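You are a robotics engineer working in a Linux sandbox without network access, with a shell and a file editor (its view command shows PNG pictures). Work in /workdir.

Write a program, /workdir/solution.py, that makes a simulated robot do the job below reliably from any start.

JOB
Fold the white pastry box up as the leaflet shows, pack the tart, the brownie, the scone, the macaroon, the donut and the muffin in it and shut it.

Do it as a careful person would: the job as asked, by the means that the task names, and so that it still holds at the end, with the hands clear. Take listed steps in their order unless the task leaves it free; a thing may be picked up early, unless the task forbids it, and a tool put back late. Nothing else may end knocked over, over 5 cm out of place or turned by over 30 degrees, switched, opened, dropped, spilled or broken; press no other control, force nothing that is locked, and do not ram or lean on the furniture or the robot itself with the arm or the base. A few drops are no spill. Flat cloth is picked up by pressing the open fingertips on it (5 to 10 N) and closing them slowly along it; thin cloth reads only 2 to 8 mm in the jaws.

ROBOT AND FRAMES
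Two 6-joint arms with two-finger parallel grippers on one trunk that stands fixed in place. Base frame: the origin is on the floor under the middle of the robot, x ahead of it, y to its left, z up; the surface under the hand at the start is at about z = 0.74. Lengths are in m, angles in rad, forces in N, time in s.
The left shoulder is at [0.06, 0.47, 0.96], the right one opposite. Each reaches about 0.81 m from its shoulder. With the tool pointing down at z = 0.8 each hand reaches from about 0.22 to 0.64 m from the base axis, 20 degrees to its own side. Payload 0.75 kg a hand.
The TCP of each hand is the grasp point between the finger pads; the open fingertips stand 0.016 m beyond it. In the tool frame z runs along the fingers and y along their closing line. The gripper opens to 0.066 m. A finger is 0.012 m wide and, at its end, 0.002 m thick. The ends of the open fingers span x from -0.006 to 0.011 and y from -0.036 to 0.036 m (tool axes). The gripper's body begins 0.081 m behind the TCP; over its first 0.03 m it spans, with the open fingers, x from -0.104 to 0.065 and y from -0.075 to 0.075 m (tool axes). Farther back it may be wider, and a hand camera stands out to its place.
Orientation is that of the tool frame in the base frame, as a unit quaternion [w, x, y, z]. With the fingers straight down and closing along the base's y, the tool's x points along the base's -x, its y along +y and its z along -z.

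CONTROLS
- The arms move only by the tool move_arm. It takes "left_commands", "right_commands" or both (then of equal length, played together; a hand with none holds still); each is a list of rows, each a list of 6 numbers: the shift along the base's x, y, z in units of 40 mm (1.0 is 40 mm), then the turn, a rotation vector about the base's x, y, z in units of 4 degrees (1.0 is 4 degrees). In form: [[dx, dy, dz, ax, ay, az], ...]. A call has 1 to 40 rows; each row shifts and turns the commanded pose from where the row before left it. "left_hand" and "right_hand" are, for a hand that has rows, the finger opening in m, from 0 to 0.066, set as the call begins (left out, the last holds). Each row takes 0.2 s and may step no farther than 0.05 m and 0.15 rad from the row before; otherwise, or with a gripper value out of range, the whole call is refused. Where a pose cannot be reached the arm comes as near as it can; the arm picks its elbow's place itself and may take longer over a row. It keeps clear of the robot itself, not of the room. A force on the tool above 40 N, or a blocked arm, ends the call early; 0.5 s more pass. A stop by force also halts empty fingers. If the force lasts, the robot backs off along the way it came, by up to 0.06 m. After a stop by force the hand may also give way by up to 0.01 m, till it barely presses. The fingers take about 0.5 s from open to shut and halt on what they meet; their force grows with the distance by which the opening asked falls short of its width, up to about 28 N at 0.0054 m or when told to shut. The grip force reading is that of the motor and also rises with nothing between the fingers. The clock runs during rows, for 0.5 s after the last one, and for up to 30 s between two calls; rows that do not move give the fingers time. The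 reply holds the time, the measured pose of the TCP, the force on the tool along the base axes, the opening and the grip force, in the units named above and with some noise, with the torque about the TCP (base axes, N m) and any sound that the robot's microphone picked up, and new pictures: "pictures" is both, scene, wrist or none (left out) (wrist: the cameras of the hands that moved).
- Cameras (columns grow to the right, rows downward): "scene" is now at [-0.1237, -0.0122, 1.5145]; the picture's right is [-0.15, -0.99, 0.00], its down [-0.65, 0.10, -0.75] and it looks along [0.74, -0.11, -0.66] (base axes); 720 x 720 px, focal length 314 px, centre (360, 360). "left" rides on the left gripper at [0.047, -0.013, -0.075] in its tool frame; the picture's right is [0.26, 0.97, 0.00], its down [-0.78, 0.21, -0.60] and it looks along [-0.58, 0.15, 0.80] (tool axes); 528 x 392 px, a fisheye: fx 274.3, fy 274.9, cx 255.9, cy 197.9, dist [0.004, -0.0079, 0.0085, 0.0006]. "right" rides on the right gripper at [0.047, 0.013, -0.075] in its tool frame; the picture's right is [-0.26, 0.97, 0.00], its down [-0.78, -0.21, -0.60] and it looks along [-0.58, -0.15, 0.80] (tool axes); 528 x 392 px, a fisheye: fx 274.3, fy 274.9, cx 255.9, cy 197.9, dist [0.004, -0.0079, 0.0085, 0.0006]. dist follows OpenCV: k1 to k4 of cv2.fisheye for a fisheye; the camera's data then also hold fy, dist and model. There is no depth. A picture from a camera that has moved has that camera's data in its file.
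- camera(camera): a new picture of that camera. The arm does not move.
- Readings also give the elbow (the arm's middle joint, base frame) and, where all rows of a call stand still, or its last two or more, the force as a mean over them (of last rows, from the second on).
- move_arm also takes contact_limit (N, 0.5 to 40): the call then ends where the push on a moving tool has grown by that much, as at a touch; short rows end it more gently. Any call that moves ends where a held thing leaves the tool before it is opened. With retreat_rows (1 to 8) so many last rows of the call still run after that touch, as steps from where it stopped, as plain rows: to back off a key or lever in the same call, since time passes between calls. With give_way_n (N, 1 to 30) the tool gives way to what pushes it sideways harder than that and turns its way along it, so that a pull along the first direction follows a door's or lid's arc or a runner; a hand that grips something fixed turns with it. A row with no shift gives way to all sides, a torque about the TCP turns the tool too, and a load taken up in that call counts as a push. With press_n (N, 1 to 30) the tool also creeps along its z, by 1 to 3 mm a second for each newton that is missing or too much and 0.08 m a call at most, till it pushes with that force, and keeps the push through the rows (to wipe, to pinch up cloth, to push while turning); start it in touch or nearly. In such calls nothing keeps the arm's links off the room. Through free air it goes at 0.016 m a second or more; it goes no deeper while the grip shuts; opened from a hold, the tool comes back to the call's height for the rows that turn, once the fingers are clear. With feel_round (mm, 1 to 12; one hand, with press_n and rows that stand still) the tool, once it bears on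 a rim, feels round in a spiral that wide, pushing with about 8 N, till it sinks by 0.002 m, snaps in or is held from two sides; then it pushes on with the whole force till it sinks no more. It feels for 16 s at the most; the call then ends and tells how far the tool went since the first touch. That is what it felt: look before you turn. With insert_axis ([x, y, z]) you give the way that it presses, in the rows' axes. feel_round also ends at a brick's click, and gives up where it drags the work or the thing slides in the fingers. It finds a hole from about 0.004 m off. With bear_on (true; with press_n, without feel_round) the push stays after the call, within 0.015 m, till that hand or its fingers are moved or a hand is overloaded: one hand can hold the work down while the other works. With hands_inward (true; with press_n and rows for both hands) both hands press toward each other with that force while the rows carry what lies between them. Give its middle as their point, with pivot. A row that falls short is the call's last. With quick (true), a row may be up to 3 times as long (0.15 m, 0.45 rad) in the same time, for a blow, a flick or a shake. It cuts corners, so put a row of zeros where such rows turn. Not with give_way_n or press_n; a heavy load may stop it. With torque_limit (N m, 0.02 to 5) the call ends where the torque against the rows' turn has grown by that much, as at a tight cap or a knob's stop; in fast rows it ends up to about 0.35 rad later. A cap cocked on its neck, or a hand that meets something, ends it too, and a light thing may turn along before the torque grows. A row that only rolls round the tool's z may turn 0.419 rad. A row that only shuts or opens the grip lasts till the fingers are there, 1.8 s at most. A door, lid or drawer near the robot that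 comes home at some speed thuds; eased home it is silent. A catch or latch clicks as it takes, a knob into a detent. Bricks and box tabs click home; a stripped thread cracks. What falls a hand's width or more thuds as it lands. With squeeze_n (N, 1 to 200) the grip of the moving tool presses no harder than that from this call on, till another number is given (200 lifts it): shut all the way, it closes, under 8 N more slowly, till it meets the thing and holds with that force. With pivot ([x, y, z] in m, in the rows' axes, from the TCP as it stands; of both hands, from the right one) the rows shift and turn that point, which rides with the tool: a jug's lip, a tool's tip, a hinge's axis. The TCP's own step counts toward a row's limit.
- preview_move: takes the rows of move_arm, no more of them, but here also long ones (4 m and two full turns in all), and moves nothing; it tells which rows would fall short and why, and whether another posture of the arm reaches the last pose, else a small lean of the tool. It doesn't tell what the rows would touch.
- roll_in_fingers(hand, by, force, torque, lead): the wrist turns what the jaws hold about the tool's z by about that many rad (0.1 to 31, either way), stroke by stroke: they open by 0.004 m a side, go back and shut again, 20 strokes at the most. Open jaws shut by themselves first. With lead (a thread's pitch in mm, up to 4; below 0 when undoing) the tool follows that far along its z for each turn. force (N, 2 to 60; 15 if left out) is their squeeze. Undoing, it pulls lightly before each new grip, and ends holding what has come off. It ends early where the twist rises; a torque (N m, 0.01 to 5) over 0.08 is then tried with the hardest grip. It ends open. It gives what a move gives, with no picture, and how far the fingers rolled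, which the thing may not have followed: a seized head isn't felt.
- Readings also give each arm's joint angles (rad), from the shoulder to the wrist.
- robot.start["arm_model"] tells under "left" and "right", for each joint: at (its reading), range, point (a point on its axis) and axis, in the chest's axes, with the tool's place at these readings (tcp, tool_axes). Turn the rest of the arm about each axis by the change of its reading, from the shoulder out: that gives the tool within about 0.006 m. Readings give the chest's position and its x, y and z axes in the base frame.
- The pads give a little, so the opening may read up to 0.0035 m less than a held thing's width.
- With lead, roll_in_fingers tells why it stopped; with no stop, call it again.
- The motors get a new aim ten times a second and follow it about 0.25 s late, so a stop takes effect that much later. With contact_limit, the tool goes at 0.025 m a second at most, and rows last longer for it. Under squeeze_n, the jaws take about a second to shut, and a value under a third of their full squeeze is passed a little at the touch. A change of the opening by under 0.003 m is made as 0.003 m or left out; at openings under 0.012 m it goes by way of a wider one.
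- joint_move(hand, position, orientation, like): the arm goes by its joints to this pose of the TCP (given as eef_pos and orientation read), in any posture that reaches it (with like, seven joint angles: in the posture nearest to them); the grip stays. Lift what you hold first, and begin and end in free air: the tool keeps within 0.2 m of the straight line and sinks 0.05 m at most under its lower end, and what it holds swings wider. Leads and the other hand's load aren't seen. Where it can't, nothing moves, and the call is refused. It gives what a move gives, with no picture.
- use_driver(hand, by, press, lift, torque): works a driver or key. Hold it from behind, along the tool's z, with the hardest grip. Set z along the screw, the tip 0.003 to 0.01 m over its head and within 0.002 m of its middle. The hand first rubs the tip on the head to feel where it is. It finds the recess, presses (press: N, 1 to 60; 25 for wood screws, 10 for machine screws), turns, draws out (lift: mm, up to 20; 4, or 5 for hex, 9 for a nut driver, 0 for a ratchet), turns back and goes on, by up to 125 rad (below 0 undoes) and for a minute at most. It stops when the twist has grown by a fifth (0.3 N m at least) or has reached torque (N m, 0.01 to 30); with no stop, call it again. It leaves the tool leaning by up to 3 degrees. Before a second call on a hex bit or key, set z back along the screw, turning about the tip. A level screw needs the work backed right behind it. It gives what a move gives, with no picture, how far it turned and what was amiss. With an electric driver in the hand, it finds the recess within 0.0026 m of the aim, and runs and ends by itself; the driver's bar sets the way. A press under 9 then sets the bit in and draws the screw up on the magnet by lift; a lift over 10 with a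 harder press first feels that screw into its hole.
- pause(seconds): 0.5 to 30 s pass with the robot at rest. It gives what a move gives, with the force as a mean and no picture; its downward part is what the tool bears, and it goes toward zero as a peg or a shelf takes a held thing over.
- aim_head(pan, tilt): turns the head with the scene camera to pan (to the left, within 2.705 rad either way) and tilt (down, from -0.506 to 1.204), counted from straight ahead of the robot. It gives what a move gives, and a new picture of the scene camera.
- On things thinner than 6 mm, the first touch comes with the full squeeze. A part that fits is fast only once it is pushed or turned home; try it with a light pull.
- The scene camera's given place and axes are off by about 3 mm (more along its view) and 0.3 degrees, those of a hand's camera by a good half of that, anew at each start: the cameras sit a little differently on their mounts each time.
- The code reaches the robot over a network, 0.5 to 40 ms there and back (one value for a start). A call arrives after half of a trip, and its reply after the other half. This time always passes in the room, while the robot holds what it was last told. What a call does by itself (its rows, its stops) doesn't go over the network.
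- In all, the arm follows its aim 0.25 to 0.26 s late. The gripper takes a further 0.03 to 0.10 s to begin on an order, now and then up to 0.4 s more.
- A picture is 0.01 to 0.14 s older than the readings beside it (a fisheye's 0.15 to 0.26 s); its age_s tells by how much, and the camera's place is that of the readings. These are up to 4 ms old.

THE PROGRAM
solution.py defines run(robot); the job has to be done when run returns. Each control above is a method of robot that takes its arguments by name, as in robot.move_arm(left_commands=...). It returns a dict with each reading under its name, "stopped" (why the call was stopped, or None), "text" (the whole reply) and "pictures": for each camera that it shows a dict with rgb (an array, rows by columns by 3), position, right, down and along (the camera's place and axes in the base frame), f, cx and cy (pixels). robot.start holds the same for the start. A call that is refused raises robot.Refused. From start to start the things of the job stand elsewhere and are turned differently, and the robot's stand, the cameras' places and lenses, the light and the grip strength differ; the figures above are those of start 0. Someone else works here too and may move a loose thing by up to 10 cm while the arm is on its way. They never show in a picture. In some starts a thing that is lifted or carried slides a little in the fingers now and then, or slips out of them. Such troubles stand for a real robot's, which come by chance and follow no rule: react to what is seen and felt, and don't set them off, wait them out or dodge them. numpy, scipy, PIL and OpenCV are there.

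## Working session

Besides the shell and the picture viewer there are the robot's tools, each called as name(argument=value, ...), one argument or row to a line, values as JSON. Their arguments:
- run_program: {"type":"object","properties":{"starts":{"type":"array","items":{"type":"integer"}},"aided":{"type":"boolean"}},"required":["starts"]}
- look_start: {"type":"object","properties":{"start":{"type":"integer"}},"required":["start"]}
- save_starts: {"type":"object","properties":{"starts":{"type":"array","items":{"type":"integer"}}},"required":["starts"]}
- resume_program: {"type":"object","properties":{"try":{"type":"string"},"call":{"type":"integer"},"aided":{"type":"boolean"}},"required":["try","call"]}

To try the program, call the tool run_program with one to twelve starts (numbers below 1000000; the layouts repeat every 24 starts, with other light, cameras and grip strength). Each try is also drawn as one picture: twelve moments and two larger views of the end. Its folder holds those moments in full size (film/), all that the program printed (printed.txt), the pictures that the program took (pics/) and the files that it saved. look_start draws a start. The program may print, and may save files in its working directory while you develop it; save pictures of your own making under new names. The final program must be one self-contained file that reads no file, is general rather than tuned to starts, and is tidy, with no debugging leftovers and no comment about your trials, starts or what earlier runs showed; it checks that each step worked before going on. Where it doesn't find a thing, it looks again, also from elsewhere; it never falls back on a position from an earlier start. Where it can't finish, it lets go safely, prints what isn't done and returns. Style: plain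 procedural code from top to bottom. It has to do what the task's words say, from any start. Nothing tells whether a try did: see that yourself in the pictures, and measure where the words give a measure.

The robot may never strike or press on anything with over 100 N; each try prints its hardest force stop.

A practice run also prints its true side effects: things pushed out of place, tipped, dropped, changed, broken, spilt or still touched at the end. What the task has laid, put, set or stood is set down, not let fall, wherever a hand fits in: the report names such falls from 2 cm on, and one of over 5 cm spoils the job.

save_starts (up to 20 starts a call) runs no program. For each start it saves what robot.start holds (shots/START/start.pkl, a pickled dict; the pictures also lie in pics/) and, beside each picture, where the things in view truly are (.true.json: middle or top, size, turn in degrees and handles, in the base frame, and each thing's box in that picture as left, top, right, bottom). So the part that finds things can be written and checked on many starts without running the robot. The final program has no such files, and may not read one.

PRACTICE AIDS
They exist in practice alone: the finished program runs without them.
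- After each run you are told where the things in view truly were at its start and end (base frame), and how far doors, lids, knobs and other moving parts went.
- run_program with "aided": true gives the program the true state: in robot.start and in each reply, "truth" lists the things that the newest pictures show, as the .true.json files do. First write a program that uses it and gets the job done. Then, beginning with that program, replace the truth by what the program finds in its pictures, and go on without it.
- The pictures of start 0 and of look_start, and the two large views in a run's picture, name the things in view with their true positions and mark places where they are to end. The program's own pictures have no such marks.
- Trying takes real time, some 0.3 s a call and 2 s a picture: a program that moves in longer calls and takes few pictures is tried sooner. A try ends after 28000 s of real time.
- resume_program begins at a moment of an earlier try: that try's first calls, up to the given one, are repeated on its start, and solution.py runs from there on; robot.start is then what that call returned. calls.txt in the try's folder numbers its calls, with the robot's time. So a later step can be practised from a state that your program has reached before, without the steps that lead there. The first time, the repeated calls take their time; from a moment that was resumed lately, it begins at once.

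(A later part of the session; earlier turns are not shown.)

```bash
cd /workdir && ls && ls dev && wc -l dev/*.py
```

```text
an_cal.py
an_f.py
an_id.py
an_k.py
an_k2.py
an_k3.py
blank_mosaic.npy
cam.py
dev
fing.py
fit0.py
g1.py
l2.sh
last.sh
mk.sh
mke.sh
montage.py
pics
runs
shots
solution.py
st.sh
start0
t_vis.py
top.py
true_pose.pkl
truthfit.py
wv.sh
base.py
dbg.py
e1.py
e10.py
e11.py
e12.py
e13.py
e14.py
e15.py
e16.py
e17.py
e18.py
e19.py
e2.py
e20.py
e21.py
e22.py
e23.py
e3.py
e4.py
e5.py
e6.py
e7.py
e8.py
e9.py
kin.py
p1_core.py
p2_model.py
p3_move.py
p4_plan.py
p5_hold.py
p6_fold.py
p7_lid.py
state.py
    49 dev/base.py
   138 dev/dbg.py
    15 dev/e1.py
    39 dev/e10.py
    32 dev/e11.py
    62 dev/e12.py
    35 dev/e13.py
    18 dev/e14.py
    18 dev/e15.py
    21 dev/e16.py
     8 dev/e17.py
    14 dev/e18.py
    15 dev/e19.py
    16 dev/e2.py
    15 dev/e20.py
    15 dev/e21.py
    30 dev/e22.py
    20 dev/e23.py
    29 dev/e3.py
    19 dev/e4.py
    25 dev/e5.py
    21 dev/e6.py
    39 dev/e7.py
    16 dev/e8.py
    30 dev/e9.py
    27 dev/kin.py
   186 dev/p1_core.py
   374 dev/p2_model.py
   184 dev/p3_move.py
   136 dev/p4_plan.py
   136 dev/p5_hold.py
   344 dev/p6_fold.py
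   147 dev/p7_lid.py
     1 dev/state.py
  2274 total
```

```bash
cd /workdir && cat dev/p1_core.py dev/p2_model.py
```

```text
"""Fold the white pastry box, pack the six pastries and shut the lid."""
from itertools import product

import cv2
import numpy as np
from scipy.ndimage import map_coordinates
from scipy.optimize import least_squares
from scipy.spatial.transform import Rotation

HANDS = ('left', 'right')
TABLE = 0.74
CARD = 0.0015
UP = np.array([0.0, 0.0, 1.0])

state = {}


class GiveUp(Exception):
    """A step cannot be finished; the text says which."""


# ---------------------------------------------------------------- geometry

def turn(axis, degrees):
    axis = np.asarray(axis, float)
    return Rotation.from_rotvec(axis / np.linalg.norm(axis) * np.radians(degrees)).as_matrix()


def about_z(a):
    c, s = np.cos(a), np.sin(a)
    return np.array([[c, -s, 0.0], [s, c, 0.0], [0.0, 0.0, 1.0]])


def about_y(a):
    c, s = np.cos(a), np.sin(a)
    return np.array([[c, 0.0, s], [0.0, 1.0, 0.0], [-s, 0.0, c]])


def rotvec(matrix):
    return Rotation.from_matrix(matrix).as_rotvec()


def from_rotvec(vector):
    return Rotation.from_rotvec(vector).as_matrix()


def unit(v):
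    v = np.asarray(v, float)
    return v / np.maximum(np.linalg.norm(v, axis=-1, keepdims=True), 1e-12)


def wrap(angle):
    return (angle + np.pi) % (2 * np.pi) - np.pi


# ---------------------------------------------------------------- arm kinematics

SHOULDER = {'left': np.array([0.06, 0.47, 0.96]), 'right': np.array([0.06, -0.47, 0.96])}
JOINT_SIGN = {'left': np.array([-1, 1, 1, -1, 1, -1]), 'right': np.ones(6)}
UPPER_ARM, ELBOW_BEND, FOREARM, WRIST_TO_TCP = 0.30594, 0.1974, 0.3, 0.1998
JOINT_LOW = np.array([-3.0, -1.78, 0.2, -3.0, -1.8, -3.0])
JOINT_HIGH = np.array([3.0, 1.17, 3.05, 3.0, 2.15, 3.0])


def chain(hand, q):
    """Tool position and axes, and a point on and the direction of each joint's axis."""
    waist = about_z(q[0])
    shoulder = SHOULDER[hand]
    elbow = shoulder + UPPER_ARM * (waist @ about_y(q[1] + ELBOW_BEND))[:, 2]
    forearm = waist @ about_y(q[1] + q[2])
    wrist = elbow + FOREARM * forearm[:, 2]
    rolled = forearm @ about_z(q[3])
    tool = rolled @ about_y(q[4]) @ about_z(q[5])
    points = np.array([shoulder, shoulder, elbow, wrist, wrist, wrist])
    axes = np.array([waist[:, 2], waist[:, 1], waist[:, 1], forearm[:, 2], rolled[:, 1], tool[:, 2]])
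    return wrist + WRIST_TO_TCP * tool[:, 2], tool, points, axes


def forward(hand, q):
    return chain(hand, q)[:2]


def jacobian(hand, q):
    tcp, _, points, axes = chain(hand, q)
    return np.vstack([np.cross(axes, tcp - points).T, axes.T])


def inverse(hand, tcp, tool, near=None):
    """Joint angles for a pose; the wrist is bent the way that lies nearest to `near`."""
    w = tcp - WRIST_TO_TCP * tool[:, 2] - SHOULDER[hand]
    d = min(np.linalg.norm(w), UPPER_ARM + FOREARM - 1e-5)
    lean = np.arctan2(np.hypot(w[0], w[1]), w[2])
    a = np.arccos((UPPER_ARM ** 2 + d * d - FOREARM ** 2) / (2 * UPPER_ARM * d))
    b = np.arccos((FOREARM ** 2 + d * d - UPPER_ARM ** 2) / (2 * FOREARM * d))
    waist, shoulder = np.arctan2(w[1], w[0]), lean - a - ELBOW_BEND
    m = (about_z(waist) @ about_y(lean + b)).T @ tool
    q = np.array([waist, shoulder, lean + b - shoulder, np.arctan2(m[1, 2], m[0, 2]),
                  np.arccos(np.clip(m[2, 2], -1, 1)), np.arctan2(m[2, 1], -m[2, 0])])
    if near is None:
        return q
    options = [near + wrap(x - near) for x in (q, q + [0, 0, 0, np.pi, -2 * q[4], np.pi])]
    return min(options, key=lambda x: np.abs(x - near).sum())


def gravity_torque(hand, q):
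    _, tool, points, axes = chain(hand, q)
    shoulder, elbow, wrist = points[0], points[2], points[3]
    weights = ((7.8, 0.4 * shoulder + 0.6 * elbow, 2), (2.9, 0.6 * elbow + 0.4 * wrist, 3),
               (4.9, 0.15 * elbow + 0.85 * wrist, 4), (7.8, wrist + 0.1 * tool[:, 2], 6))
    torque = np.zeros(6)
    for weight, centre, joints in weights:
        arm = centre - points[:joints]
        torque[:joints] += weight * (arm[:, 0] * axes[:joints, 1] - arm[:, 1] * axes[:joints, 0])
    return torque


def read_joints(reply, hand):
    w, x, y, z = reply[hand + '_orientation']
    near = np.array(reply[hand + '_joint angles'])[[0, 1, 3, 4, 5, 6]] * JOINT_SIGN[hand]
    return inverse(hand, np.array(reply[hand + '_eef_pos']), Rotation.from_quat([x, y, z, w]).as_matrix(), near)


# ---------------------------------------------------------------- cameras

def make_view(reply, camera):
    picture = reply['pictures'][camera]
    view = {'camera': camera, 'rgb': picture['rgb'].astype(np.float32),
            'focal': np.array([picture['f'], picture.get('fy', picture['f'])]),
            'centre': np.array([picture['cx'], picture['cy']]),
            'dist': picture.get('dist'),
            'pos': np.array(picture['position']),
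            'axes': np.array([picture['right'], picture['down'], picture['along']]),
            'joints': {hand: read_joints(reply, hand) for hand in HANDS},
            'opening': {hand: reply[hand + '_grip_width'] for hand in HANDS}}
    view['given'] = (view['pos'], view['axes'])
    return view


def to_pixels(view, points):
    c = (np.asarray(points) - view['pos']) @ view['axes'].T
    if view['dist'] is None:
        return view['centre'] + view['focal'] * c[..., :2] / np.maximum(c[..., 2:], 1e-3)
    r = np.maximum(np.hypot(c[..., 0], c[..., 1]), 1e-9)
    t = np.minimum(np.arctan2(r, c[..., 2]), 1.6)
    k = view['dist']
    bent = t * (1 + t ** 2 * (k[0] + t ** 2 * (k[1] + t ** 2 * (k[2] + t ** 2 * k[3]))))
    return view['centre'] + view['focal'] * c[..., :2] * (bent / r)[..., None]


def to_rays(view, pixels):
    n = (np.asarray(pixels, float) - view['centre']) / view['focal']
    if view['dist'] is None:
        return unit(np.concatenate([n, np.ones_like(n[..., :1])], -1)) @ view['axes']
    bent = np.maximum(np.linalg.norm(n, axis=-1, keepdims=True), 1e-9)
    k, t = view['dist'], bent
    for _ in range(6):
        t = bent / (1 + t ** 2 * (k[0] + t ** 2 * (k[1] + t ** 2 * (k[2] + t ** 2 * k[3]))))
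    return np.concatenate([n / bent * np.sin(t), np.cos(t)], -1) @ view['axes']


def on_level(view, pixels, z):
    rays = to_rays(view, pixels)
    return view['pos'] + rays * (z - view['pos'][2]) / np.minimum(rays[..., 2:], -1e-3)


def sample(image, pixels, order=1):
    return map_coordinates(image, [pixels[..., 1], pixels[..., 0]], order=order)


def picture_normals(view, points, along, outward):
    """Pixels of edge points, and unit normals of the edges in the picture that point outward."""
    pixels = to_pixels(view, points)
    normals = unit(to_pixels(view, points + 0.0005 * along) - pixels)[:, ::-1] * [1, -1]
    side = ((to_pixels(view, points + 0.0005 * outward) - pixels) * normals).sum(1)
    return pixels, normals * np.where(side < 0, -1, 1)[:, None]


def peak(scores, offsets):
    """Place and height of the highest score of each row, and whether it lies inside the row."""
    best = scores.argmax(1)
    k = np.clip(best, 1, scores.shape[1] - 2)
    rows = np.arange(len(k))
    before, here, after = scores[rows, k - 1], scores[rows, k], scores[rows, k + 1]
    bend = np.minimum(before - 2 * here + after, -1e-6)
    return offsets[k] + np.clip(0.5 * (before - after) / bend, -1, 1) * (offsets[1] - offsets[0]), here, best == k

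# ---------------------------------------------------------------- the box
# Box frame: origin in the middle of the floor, +y toward the lid, z up from the table.
# A panel: parent, a point on its crease, the way it reaches from there, its outline when flat.
# The floor's own angle is the pitch of the box about its front edge.

SIDE_X, EAR_Y, END_Y, WALL = 0.101, 0.102, 0.1045, 0.052
LID_X, LID_START, LID_END = 0.0975, 0.1565, 0.3585


def rectangle(half_width, y0, y1):
    return [(-half_width, y0), (half_width, y0), (half_width, y1), (-half_width, y1)]


def build_panels():
    panels = {
        'floor': ('table', (0, -END_Y), (0, 1), rectangle(SIDE_X, -END_Y, END_Y)),
        'front': ('floor', (0, -END_Y), (0, -1), rectangle(0.1015, -END_Y, -0.1565)),
        'top': ('front', (0, -0.1565), (0, -1), rectangle(0.0995, -0.1565, -0.1612)),
        'inner': ('top', (0, -0.1612), (0, -1), rectangle(0.099, -0.1612, -0.2105)),
        'back': ('floor', (0, END_Y), (0, 1), rectangle(0.1015, END_Y, LID_START)),
        'lid': ('back', (0, LID_START), (0, 1), rectangle(LID_X, LID_START, LID_END)),
        'flap': ('lid', (0, LID_END), (0, 1), [(-0.095, LID_END), (0.095, LID_END), (0.081, 0.4025), (-0.081, 0.4025)]),
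    }
    for s, tag in ((-1, '-'), (1, '+')):
        shapes = {
            'side': ('floor', (SIDE_X, 0), (1, 0), [(SIDE_X, -EAR_Y), (0.153, -EAR_Y), (0.153, EAR_Y), (SIDE_X, EAR_Y)]),
            'front ear': ('side' + tag, (0.127, -EAR_Y), (0, -1),
                          [(0.103, -EAR_Y), (0.153, -EAR_Y), (0.153, -0.14), (0.142, -0.16), (0.103, -0.16)]),
            'back ear': ('side' + tag, (0.127, EAR_Y), (0, 1),
                         [(0.103, EAR_Y), (0.153, EAR_Y), (0.153, 0.138), (0.142, 0.1585), (0.103, 0.1585)]),
            'wing': ('lid', (LID_X, 0.258), (1, 0),
                     [(LID_X, 0.162), (LID_X, 0.353), (0.1405, 0.337), (0.1405, 0.21), (0.125, 0.182), (0.11, 0.167)]),
        }
        for name, (parent, crease, reach, outline) in shapes.items():
            panels[name + tag] = (parent, (s * crease[0], crease[1]), (s * reach[0], reach[1]),
                                  [(s * x, y) for x, y in outline])
    return panels


PANELS = build_panels()
HINGES = [name for name in PANELS if name != 'floor'] + ['floor']


def inside_outline(outline, points):
    """Whether flat points lie in a convex outline."""
    a = np.array(outline)
    edge = np.roll(a, -1, 0) - a
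    rel = points[..., None, :] - a
    cross = edge[:, 0] * rel[..., 1] - edge[:, 1] * rel[..., 0]
    return (cross >= 0).all(-1) | (cross <= 0).all(-1)


def build_marks(spacing=0.006):
    """Points along the panels' outlines: panel, place, direction, outward normal, and the panel
    that lies beyond the point on the flat blank, if there is one."""
    marks = []
    for name, (parent, crease, reach, outline) in PANELS.items():
        corners = np.array(outline)
        for a, b in zip(corners, np.roll(corners, -1, 0)):
            length = np.linalg.norm(b - a)
            along = (b - a) / length
            normal = np.array([along[1], -along[0]])
            normal *= np.sign(normal @ (a - corners.mean(0)))
            for d in np.arange(0.004, length - 0.003, spacing):
                p = a + along * d
                beyond = [n for n in PANELS if n != name and inside_outline(PANELS[n][3], p + normal * 0.004)]
                marks.append((name, p, along, normal, beyond[0] if beyond else ''))
    return {key: np.array([m[i] for m in marks]) for i, key in enumerate(('panel', 'at', 'along', 'out', 'beyond'))}


MARKS = build_marks()


def panel_frames(box, angles):
    """Rotation and shift of each panel, from the flat blank to the base frame."""
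    frames, table = {}, (about_z(box[2]), np.array([box[0], box[1], TABLE + CARD / 2]))
    for name, (parent, crease, reach, _) in PANELS.items():
        angle = angles[HINGES.index(name)]
        axis, pivot = np.array([reach[1], -reach[0], 0.0]), np.array([crease[0], crease[1], 0.0])
        k = np.array([[0, 0, axis[1]], [0, 0, -axis[0]], [-axis[1], axis[0], 0.0]])
        fold = np.eye(3) + np.sin(angle) * k + (1 - np.cos(angle)) * k @ k
        rotation, shift = frames.get(parent, table)
        frames[name] = (rotation @ fold, shift + rotation @ (pivot - fold @ pivot))
    return frames


def place_marks(frames, chosen, key='at'):
    placed = np.zeros((len(chosen), 3))
    names = MARKS['panel'][chosen]
    for name in set(names):
        rotation, shift = frames[name]
        mine = names == name
        placed[mine] = MARKS[key][chosen[mine]] @ rotation[:, :2].T + (shift if key == 'at' else 0)
    return placed


# ---------------------------------------------------------------- what is known, and how well
# One vector holds the arms' joint offsets and camera tilts, the scene camera's error,
# the box's pose, its crease angles, and the chance error of the picture at hand.

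ARM = {'left': np.arange(0, 14), 'right': np.arange(14, 28)}
SCENE, BOX, CHANCE = np.arange(28, 34), np.arange(34, 37), np.arange(37, 43)
CREASE = {name: 43 + i for i, name in enumerate(HINGES)}
CREASES = np.array(list(CREASE.values()))


def start_estimate():
    spread = np.full(43 + len(HINGES), 0.002)
    for hand in HANDS:
        spread[ARM[hand]] = [0.02, 0.015, 0.015, 0.05, 0.05, 0.05] + [0.004] * 3 + [0.0015] * 3 + [0.001, 0.002]
    spread[SCENE] = [0.004] * 3 + [0.006] * 3
    state['x'], state['cov'] = np.zeros(len(spread)), np.diag(spread ** 2)


def loosen(indices, spread):
    state['cov'][indices, indices] += np.square(spread)


def reset(indices, value, spread):
    state['x'][indices] = value
    state['cov'][indices, :] = 0
    state['cov'][:, indices] = 0
    state['cov'][indices, indices] = np.square(spread)


def joint_error(hand, q, x):
    error = x[ARM[hand]][:6].copy()
    error[1:3] += x[ARM[hand]][12:14] * (gravity_torque(hand, q)[1:3] - [6.0, 3.5])
    return error


def true_pose(hand, q, x=None):
    x = state['x'] if x is None else x
    tcp, tool = forward(hand, q + joint_error(hand, q, x))
    return tcp + x[ARM[hand]][9:12], tool


def joints_for(hand, tcp, tool, near):
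    x = state['x']
    q = inverse(hand, tcp - x[ARM[hand]][9:12], tool, near)
    return q - joint_error(hand, q, x)


def place_camera(view, x):
    """Put the view's camera where the estimate x has it."""
    camera = view['camera']
    if camera == 'scene':
        pos, axes = view['given'][0] + x[SCENE[:3]], view['given'][1] @ from_rotvec(x[SCENE[3:]]).T
    else:
        tcp, tool = true_pose(camera, view['joints'][camera], x)
        mount_pos, mount_axes = state['mount'][camera]
        pos, axes = tcp + tool @ mount_pos, mount_axes @ from_rotvec(x[ARM[camera]][6:9]).T @ tool.T
    view['pos'], view['axes'] = pos + x[CHANCE[:3]], axes @ from_rotvec(x[CHANCE[3:]]).T


def finger_edges(opening):
    """Points on the outline of the two fingertips in the tool frame, with direction and outward side."""
    points, along, outward = [], [], []
    for s in (1, -1):
        near, far = np.array([0.0093, s * (opening / 2 - 0.0002), 0.016]), np.array([-0.0009, s * (opening / 2 - 0.0002), 0.016])
        edges = ((near, far, (0, 0, 1), 0.25, 0.75), (near, near + [0.0046, s * 0.0181, -0.03], (1, s, 0), 0.1, 0.7),
                 (far, far + [-0.0106, s * 0.0028, -0.03], (-1, -s, 0), 0.1, 0.7))
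        for a, b, side, first, last in edges:
            for t in np.linspace(first, last, 9):
                points.append(a + t * (b - a))
                along.append(unit(b - a))
                outward.append(side)
    return np.array(points), np.array(along), np.array(outward, float)


def find_mount(view):
    """The hand camera's pose in the tool frame, from where it sees its own open fingertips."""
    hand = view['camera']
    tcp, tool = forward(hand, view['joints'][hand])
    nominal = tool.T @ (view['given'][0] - tcp)
    local = dict(view, pos=nominal, axes=view['given'][1] @ tool)
    grey = cv2.GaussianBlur(np.sqrt(view['rgb'].mean(2)), (0, 0), 0.7)
    points, along, outward = finger_edges(view['opening'][hand])
    shift = np.zeros(3)
    for reach in (14, 9, 5, 3, 2):
        local['pos'] = nominal + shift
        pixels, normals = picture_normals(local, points, along, outward)
        offsets = np.arange(-reach, reach + 0.1, 0.5)
        line = pixels[:, None] + offsets[:, None] * normals[:, None]
        offset, height, good = peak(sample(grey, line + normals[:, None]) - sample(grey, line - normals[:, None]), offsets)
        good &= height > 1
        seen = pixels + offset[:, None] * normals

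        def misfit(s):
            local['pos'] = nominal + s
            return np.r_[((to_pixels(local, points) - seen) * normals).sum(1)[good], s / 0.004]

        shift = least_squares(misfit, shift, loss='cauchy', f_scale=max(0.5, reach / 5), x_scale=0.001).x
    return nominal + shift, local['axes']


def prepare(view):
    """Filtered pictures: card against wood, plain brightness, and where no dark thing is near."""
    if 'card' not in view:
        logs = np.log(view['rgb'] + 8)
        blur = 0.6 if view['camera'] == 'scene' else 0.9
        grey = view['rgb'].mean(2)
        view['card'] = cv2.GaussianBlur(view['rgb'][..., 2] - 0.6 * view['rgb'][..., 0], (0, 0), blur)
        view['grey'] = cv2.GaussianBlur(logs.mean(2), (0, 0), blur)
        view['level'] = np.percentile(grey, 90)
        view['card'] *= 200 / view['level']
        light = (cv2.GaussianBlur(grey, (0, 0), 1) > 0.4 * view['level']).astype(np.uint8)
        view['clear'] = cv2.erode(light, np.ones((3, 3) if view['camera'] == 'scene' else (7, 7)),
                                  borderType=cv2.BORDER_CONSTANT, borderValue=0)
    return view


def hidden_by_box(view, frames, points, margin=0.004):
    """Whether a panel lies between the camera and each point."""
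    hidden = np.zeros(len(points), bool)
    back = view['pos'] - points
    length = np.linalg.norm(back, axis=1)
    for name, (rotation, shift) in frames.items():
        start, way = (points - shift) @ rotation, back @ rotation
        t = -start[:, 2] / np.where(np.abs(way[:, 2]) < 1e-9, 1e-9, way[:, 2])
        hidden |= (t * length > margin) & (t < 1) & inside_outline(PANELS[name][3], start[:, :2] + t[:, None] * way[:, :2])
    return hidden


def backed_by_box(view, frames, points, out):
    """Whether the camera sees more card just outside each edge point."""
    rays = unit(points - view['pos'])
    return hidden_by_box(view, frames, points + 0.4 * rays + 0.008 * (out - rays * (out * rays).sum(1, keepdims=True)), 0.0)


def measure_marks(view, x, reach):
    """Look for the box's edges and creases within `reach` pixels of where x puts them."""
    place_camera(view, x)
    frames = panel_frames(x[BOX], x[CREASES])
    everything = np.arange(len(MARKS['panel']))
    points = place_marks(frames, everything)
    along, out = place_marks(frames, everything, 'along'), place_marks(frames, everything, 'out')
    pixels, normals = picture_normals(view, points, along, out)
    rays = unit(points - view['pos'])
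    usable = (rays @ view['axes'][2] > 0.3) & ~hidden_by_box(view, frames, points)
    child = np.array([n != '' and PANELS[n][0] == p for p, n in zip(MARKS['panel'], MARKS['beyond'])])
    bend = np.array([abs(x[CREASE[n]]) if c else 9.0 for c, n in zip(child, MARKS['beyond'])])
    valley = child & (bend < 0.1) & ~np.isin(MARKS['beyond'], ('top', 'inner', 'front'))
    outline = ~backed_by_box(view, frames, points, out)
    offsets = np.arange(-reach, reach + 0.1, 0.5)
    line = pixels[:, None] + offsets[:, None] * normals[:, None]
    n = normals[:, None]
    step = sample(view['card'], line - n) - sample(view['card'], line + n)
    width = np.clip(0.005 * view['focal'][0] / np.linalg.norm(points - view['pos'], axis=1), 2, 8)[:, None, None]
    dip = np.minimum(sample(view['grey'], line - width * n), sample(view['grey'], line + width * n)) - sample(view['grey'], line)
    scores = np.where(outline[:, None], step / 8, dip / 0.012) * sample(view['clear'], line, 0)
    offset, height, good = peak(scores, offsets)
    wanted = usable & (sample(view['clear'], pixels, 0) > 0) & (outline | (valley & (reach <= 5)))
    chosen = np.flatnonzero(wanted & good & (height > 1))
    seen = (pixels + offset[:, None] * normals)[chosen]
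    return chosen, seen, normals[chosen], np.where(outline, 1.0, 2.0)[chosen], wanted


def fit_view(view, reaches=(8, 5, 3, 2), first=None):
    """Refine the estimate with one picture. Returns which marks were wanted and which were met."""
    prepare(view)
    scene = view['camera'] == 'scene'
    reset(CHANCE, 0, [0.0005] * 3 + [0.001] * 3 if scene else [0.0006] * 3 + [0.002] * 3)
    prior, information = state['x'].copy(), np.linalg.inv(state['cov'])
    x = prior.copy() if first is None else first.copy()
    free = [i for i in CREASES if state['cov'][i, i] > 0.01 ** 2]
    active = np.r_[SCENE if scene else ARM[view['camera']], BOX, CHANCE, free].astype(int)
    for reach in reaches:
        chosen, seen, normals, noise, wanted = measure_marks(view, x, reach)

        def misfit(y):
            place_camera(view, y)
            pixels = to_pixels(view, place_marks(panel_frames(y[BOX], y[CREASES]), chosen))
            return ((pixels - seen) * normals).sum(1) / noise

        residual = misfit(x)
        slope = np.zeros((len(chosen), len(x)))
        for i in active:
            y = x.copy()
            y[i] += 1e-5
            slope[:, i] = (misfit(y) - residual) / 1e-5
        change = np.zeros(len(x))
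        for scale in (max(0.7, reach / 2), max(0.7, reach / 3), max(0.6, reach / 5), max(0.5, reach / 6)):
            weight = 1 / (1 + ((residual + slope @ change) / scale) ** 2) / 2.0 ** 2
            total = information + slope.T @ (slope * weight[:, None])
            change = np.linalg.solve(total, information @ (prior - x) - slope.T @ (weight * residual))
        x = x + change
    met = np.zeros(len(wanted), bool)
    met[chosen[np.abs(misfit(x)) < 1.2]] = True
    place_camera(view, x)
    view['fit'] = (x, np.linalg.inv(total))
    view['wanted'], view['met'] = wanted, met
    return met.sum(), met.sum() / max(wanted.sum(), 1)


def accept(view):
    state['x'], state['cov'] = view['fit'][0].copy(), view['fit'][1].copy()
    state['x'][CHANCE] = 0


def edge_field(view, blur):
    """Gradient of the card picture, blurred, with strong edges capped and dark things left out."""
    card = prepare(view)['card']
    gradient = np.stack([cv2.Sobel(card, cv2.CV_32F, 1, 0), cv2.Sobel(card, cv2.CV_32F, 0, 1)], -1) / 8
    size = np.linalg.norm(gradient, axis=-1, keepdims=True)
    gradient *= view['clear'][..., None] * np.clip(size - 2, 0, 6) / np.maximum(size, 1e-6) / 6
    return cv2.GaussianBlur(gradient, (0, 0), blur)


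def rough_aim(view):
    """Turn a hand camera's view until the blank's outline meets the picture's edges."""
    x = state['x'].copy()
    x[CHANCE] = 0
    place_camera(view, x)
    frames = panel_frames(x[BOX], x[CREASES])
    rim = np.flatnonzero(MARKS['beyond'] == '')
    points = place_marks(frames, rim)
    _, normals = picture_normals(view, points, place_marks(frames, rim, 'along'), place_marks(frames, rim, 'out'))
    field = edge_field(view, 3.5)
    steps = np.radians(np.arange(-9, 9.1, 1.2))
    turns = np.stack(np.meshgrid(steps, steps, steps[1::2]), -1).reshape(-1, 3) @ view['axes']
    pixels = to_pixels(view, view['pos'] + np.einsum('kji,nj->kni', from_rotvec(turns), points - view['pos']))
    score = -(sample(field[..., 0], pixels, 0) * normals[:, 0] + sample(field[..., 1], pixels, 0) * normals[:, 1]).sum(1)
    x[CHANCE[3:]] = turns[score.argmax()]
    return x


def search_box(view, span=0.12, swing=30):
    """The estimate with the box moved to where its outline, as it is folded now, meets the picture best."""
    x = state['x'].copy()
    x[CHANCE] = 0
    place_camera(view, x)
    frames, everything = panel_frames(x[BOX], x[CREASES]), np.arange(len(MARKS['panel']))
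    points, along, out = (place_marks(frames, everything, key) for key in ('at', 'along', 'out'))
    rim = np.flatnonzero(~hidden_by_box(view, frames, points) & ~backed_by_box(view, frames, points, out))[::2]
    field, middle = edge_field(view, 1.6), np.r_[x[BOX[:2]], 0]
    steps = np.arange(-span, span + 0.001, 0.006)
    shifts = np.stack(np.meshgrid(steps, steps, [0.0]), -1).reshape(-1, 3)
    best = (-np.inf, None)
    for yaw in np.radians(np.arange(-swing, swing + 0.1, 2.0)):
        spin = about_z(yaw).T
        turned = middle + (points[rim] - middle) @ spin
        normals = picture_normals(view, turned, along[rim] @ spin, out[rim] @ spin)[1]
        pixels = to_pixels(view, turned + shifts[:, None])
        score = -(sample(field[..., 0], pixels, 0) * normals[:, 0] + sample(field[..., 1], pixels, 0) * normals[:, 1]).sum(1)
        best = max(best, (score.max(), np.r_[shifts[score.argmax(), :2], yaw]), key=lambda b: b[0])
    x[BOX] += best[1]
    return x


def find_blank(view):
    """Search the whole table for the flat blank's outline; returns its pose and the match's score."""
    cell, low = 0.005, np.array([-0.35, -0.9])
    grid = np.stack(np.meshgrid(np.arange(300), np.arange(400), indexing='ij'), -1) * cell + low
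    points = np.dstack([grid, np.full(grid.shape[:2], TABLE)])
    pixels = to_pixels(view, points)
    ahead = (points - view['pos']) @ view['axes'][2] > 0.05
    prepare(view)
    field = edge_field({'card': sample(view['card'], pixels), 'clear': sample(view['clear'], pixels, 0) * ahead}, 1.0)
    rim = MARKS['beyond'] == ''
    best = (-np.inf, None)
    for yaw in np.radians(np.arange(-180, 180, 2.0)):
        rotation = about_z(yaw)[:2, :2]
        cells, normals = np.round(MARKS['at'][rim] @ rotation.T / cell).astype(int), MARKS['out'][rim] @ rotation.T
        score = np.zeros((120, 220), np.float32)
        for (i, j), (nx, ny) in zip(cells[::2] + 90, normals[::2].astype(np.float32)):
            window = field[i:i + 120, j:j + 220]
            score -= window[..., 1] * nx + window[..., 0] * ny
        i, j = np.unravel_index(score.argmax(), score.shape)
        if score[i, j] > best[0]:
            best = (score[i, j], np.r_[grid[i + 90, j + 90], yaw])
    return best[1], best[0]
```

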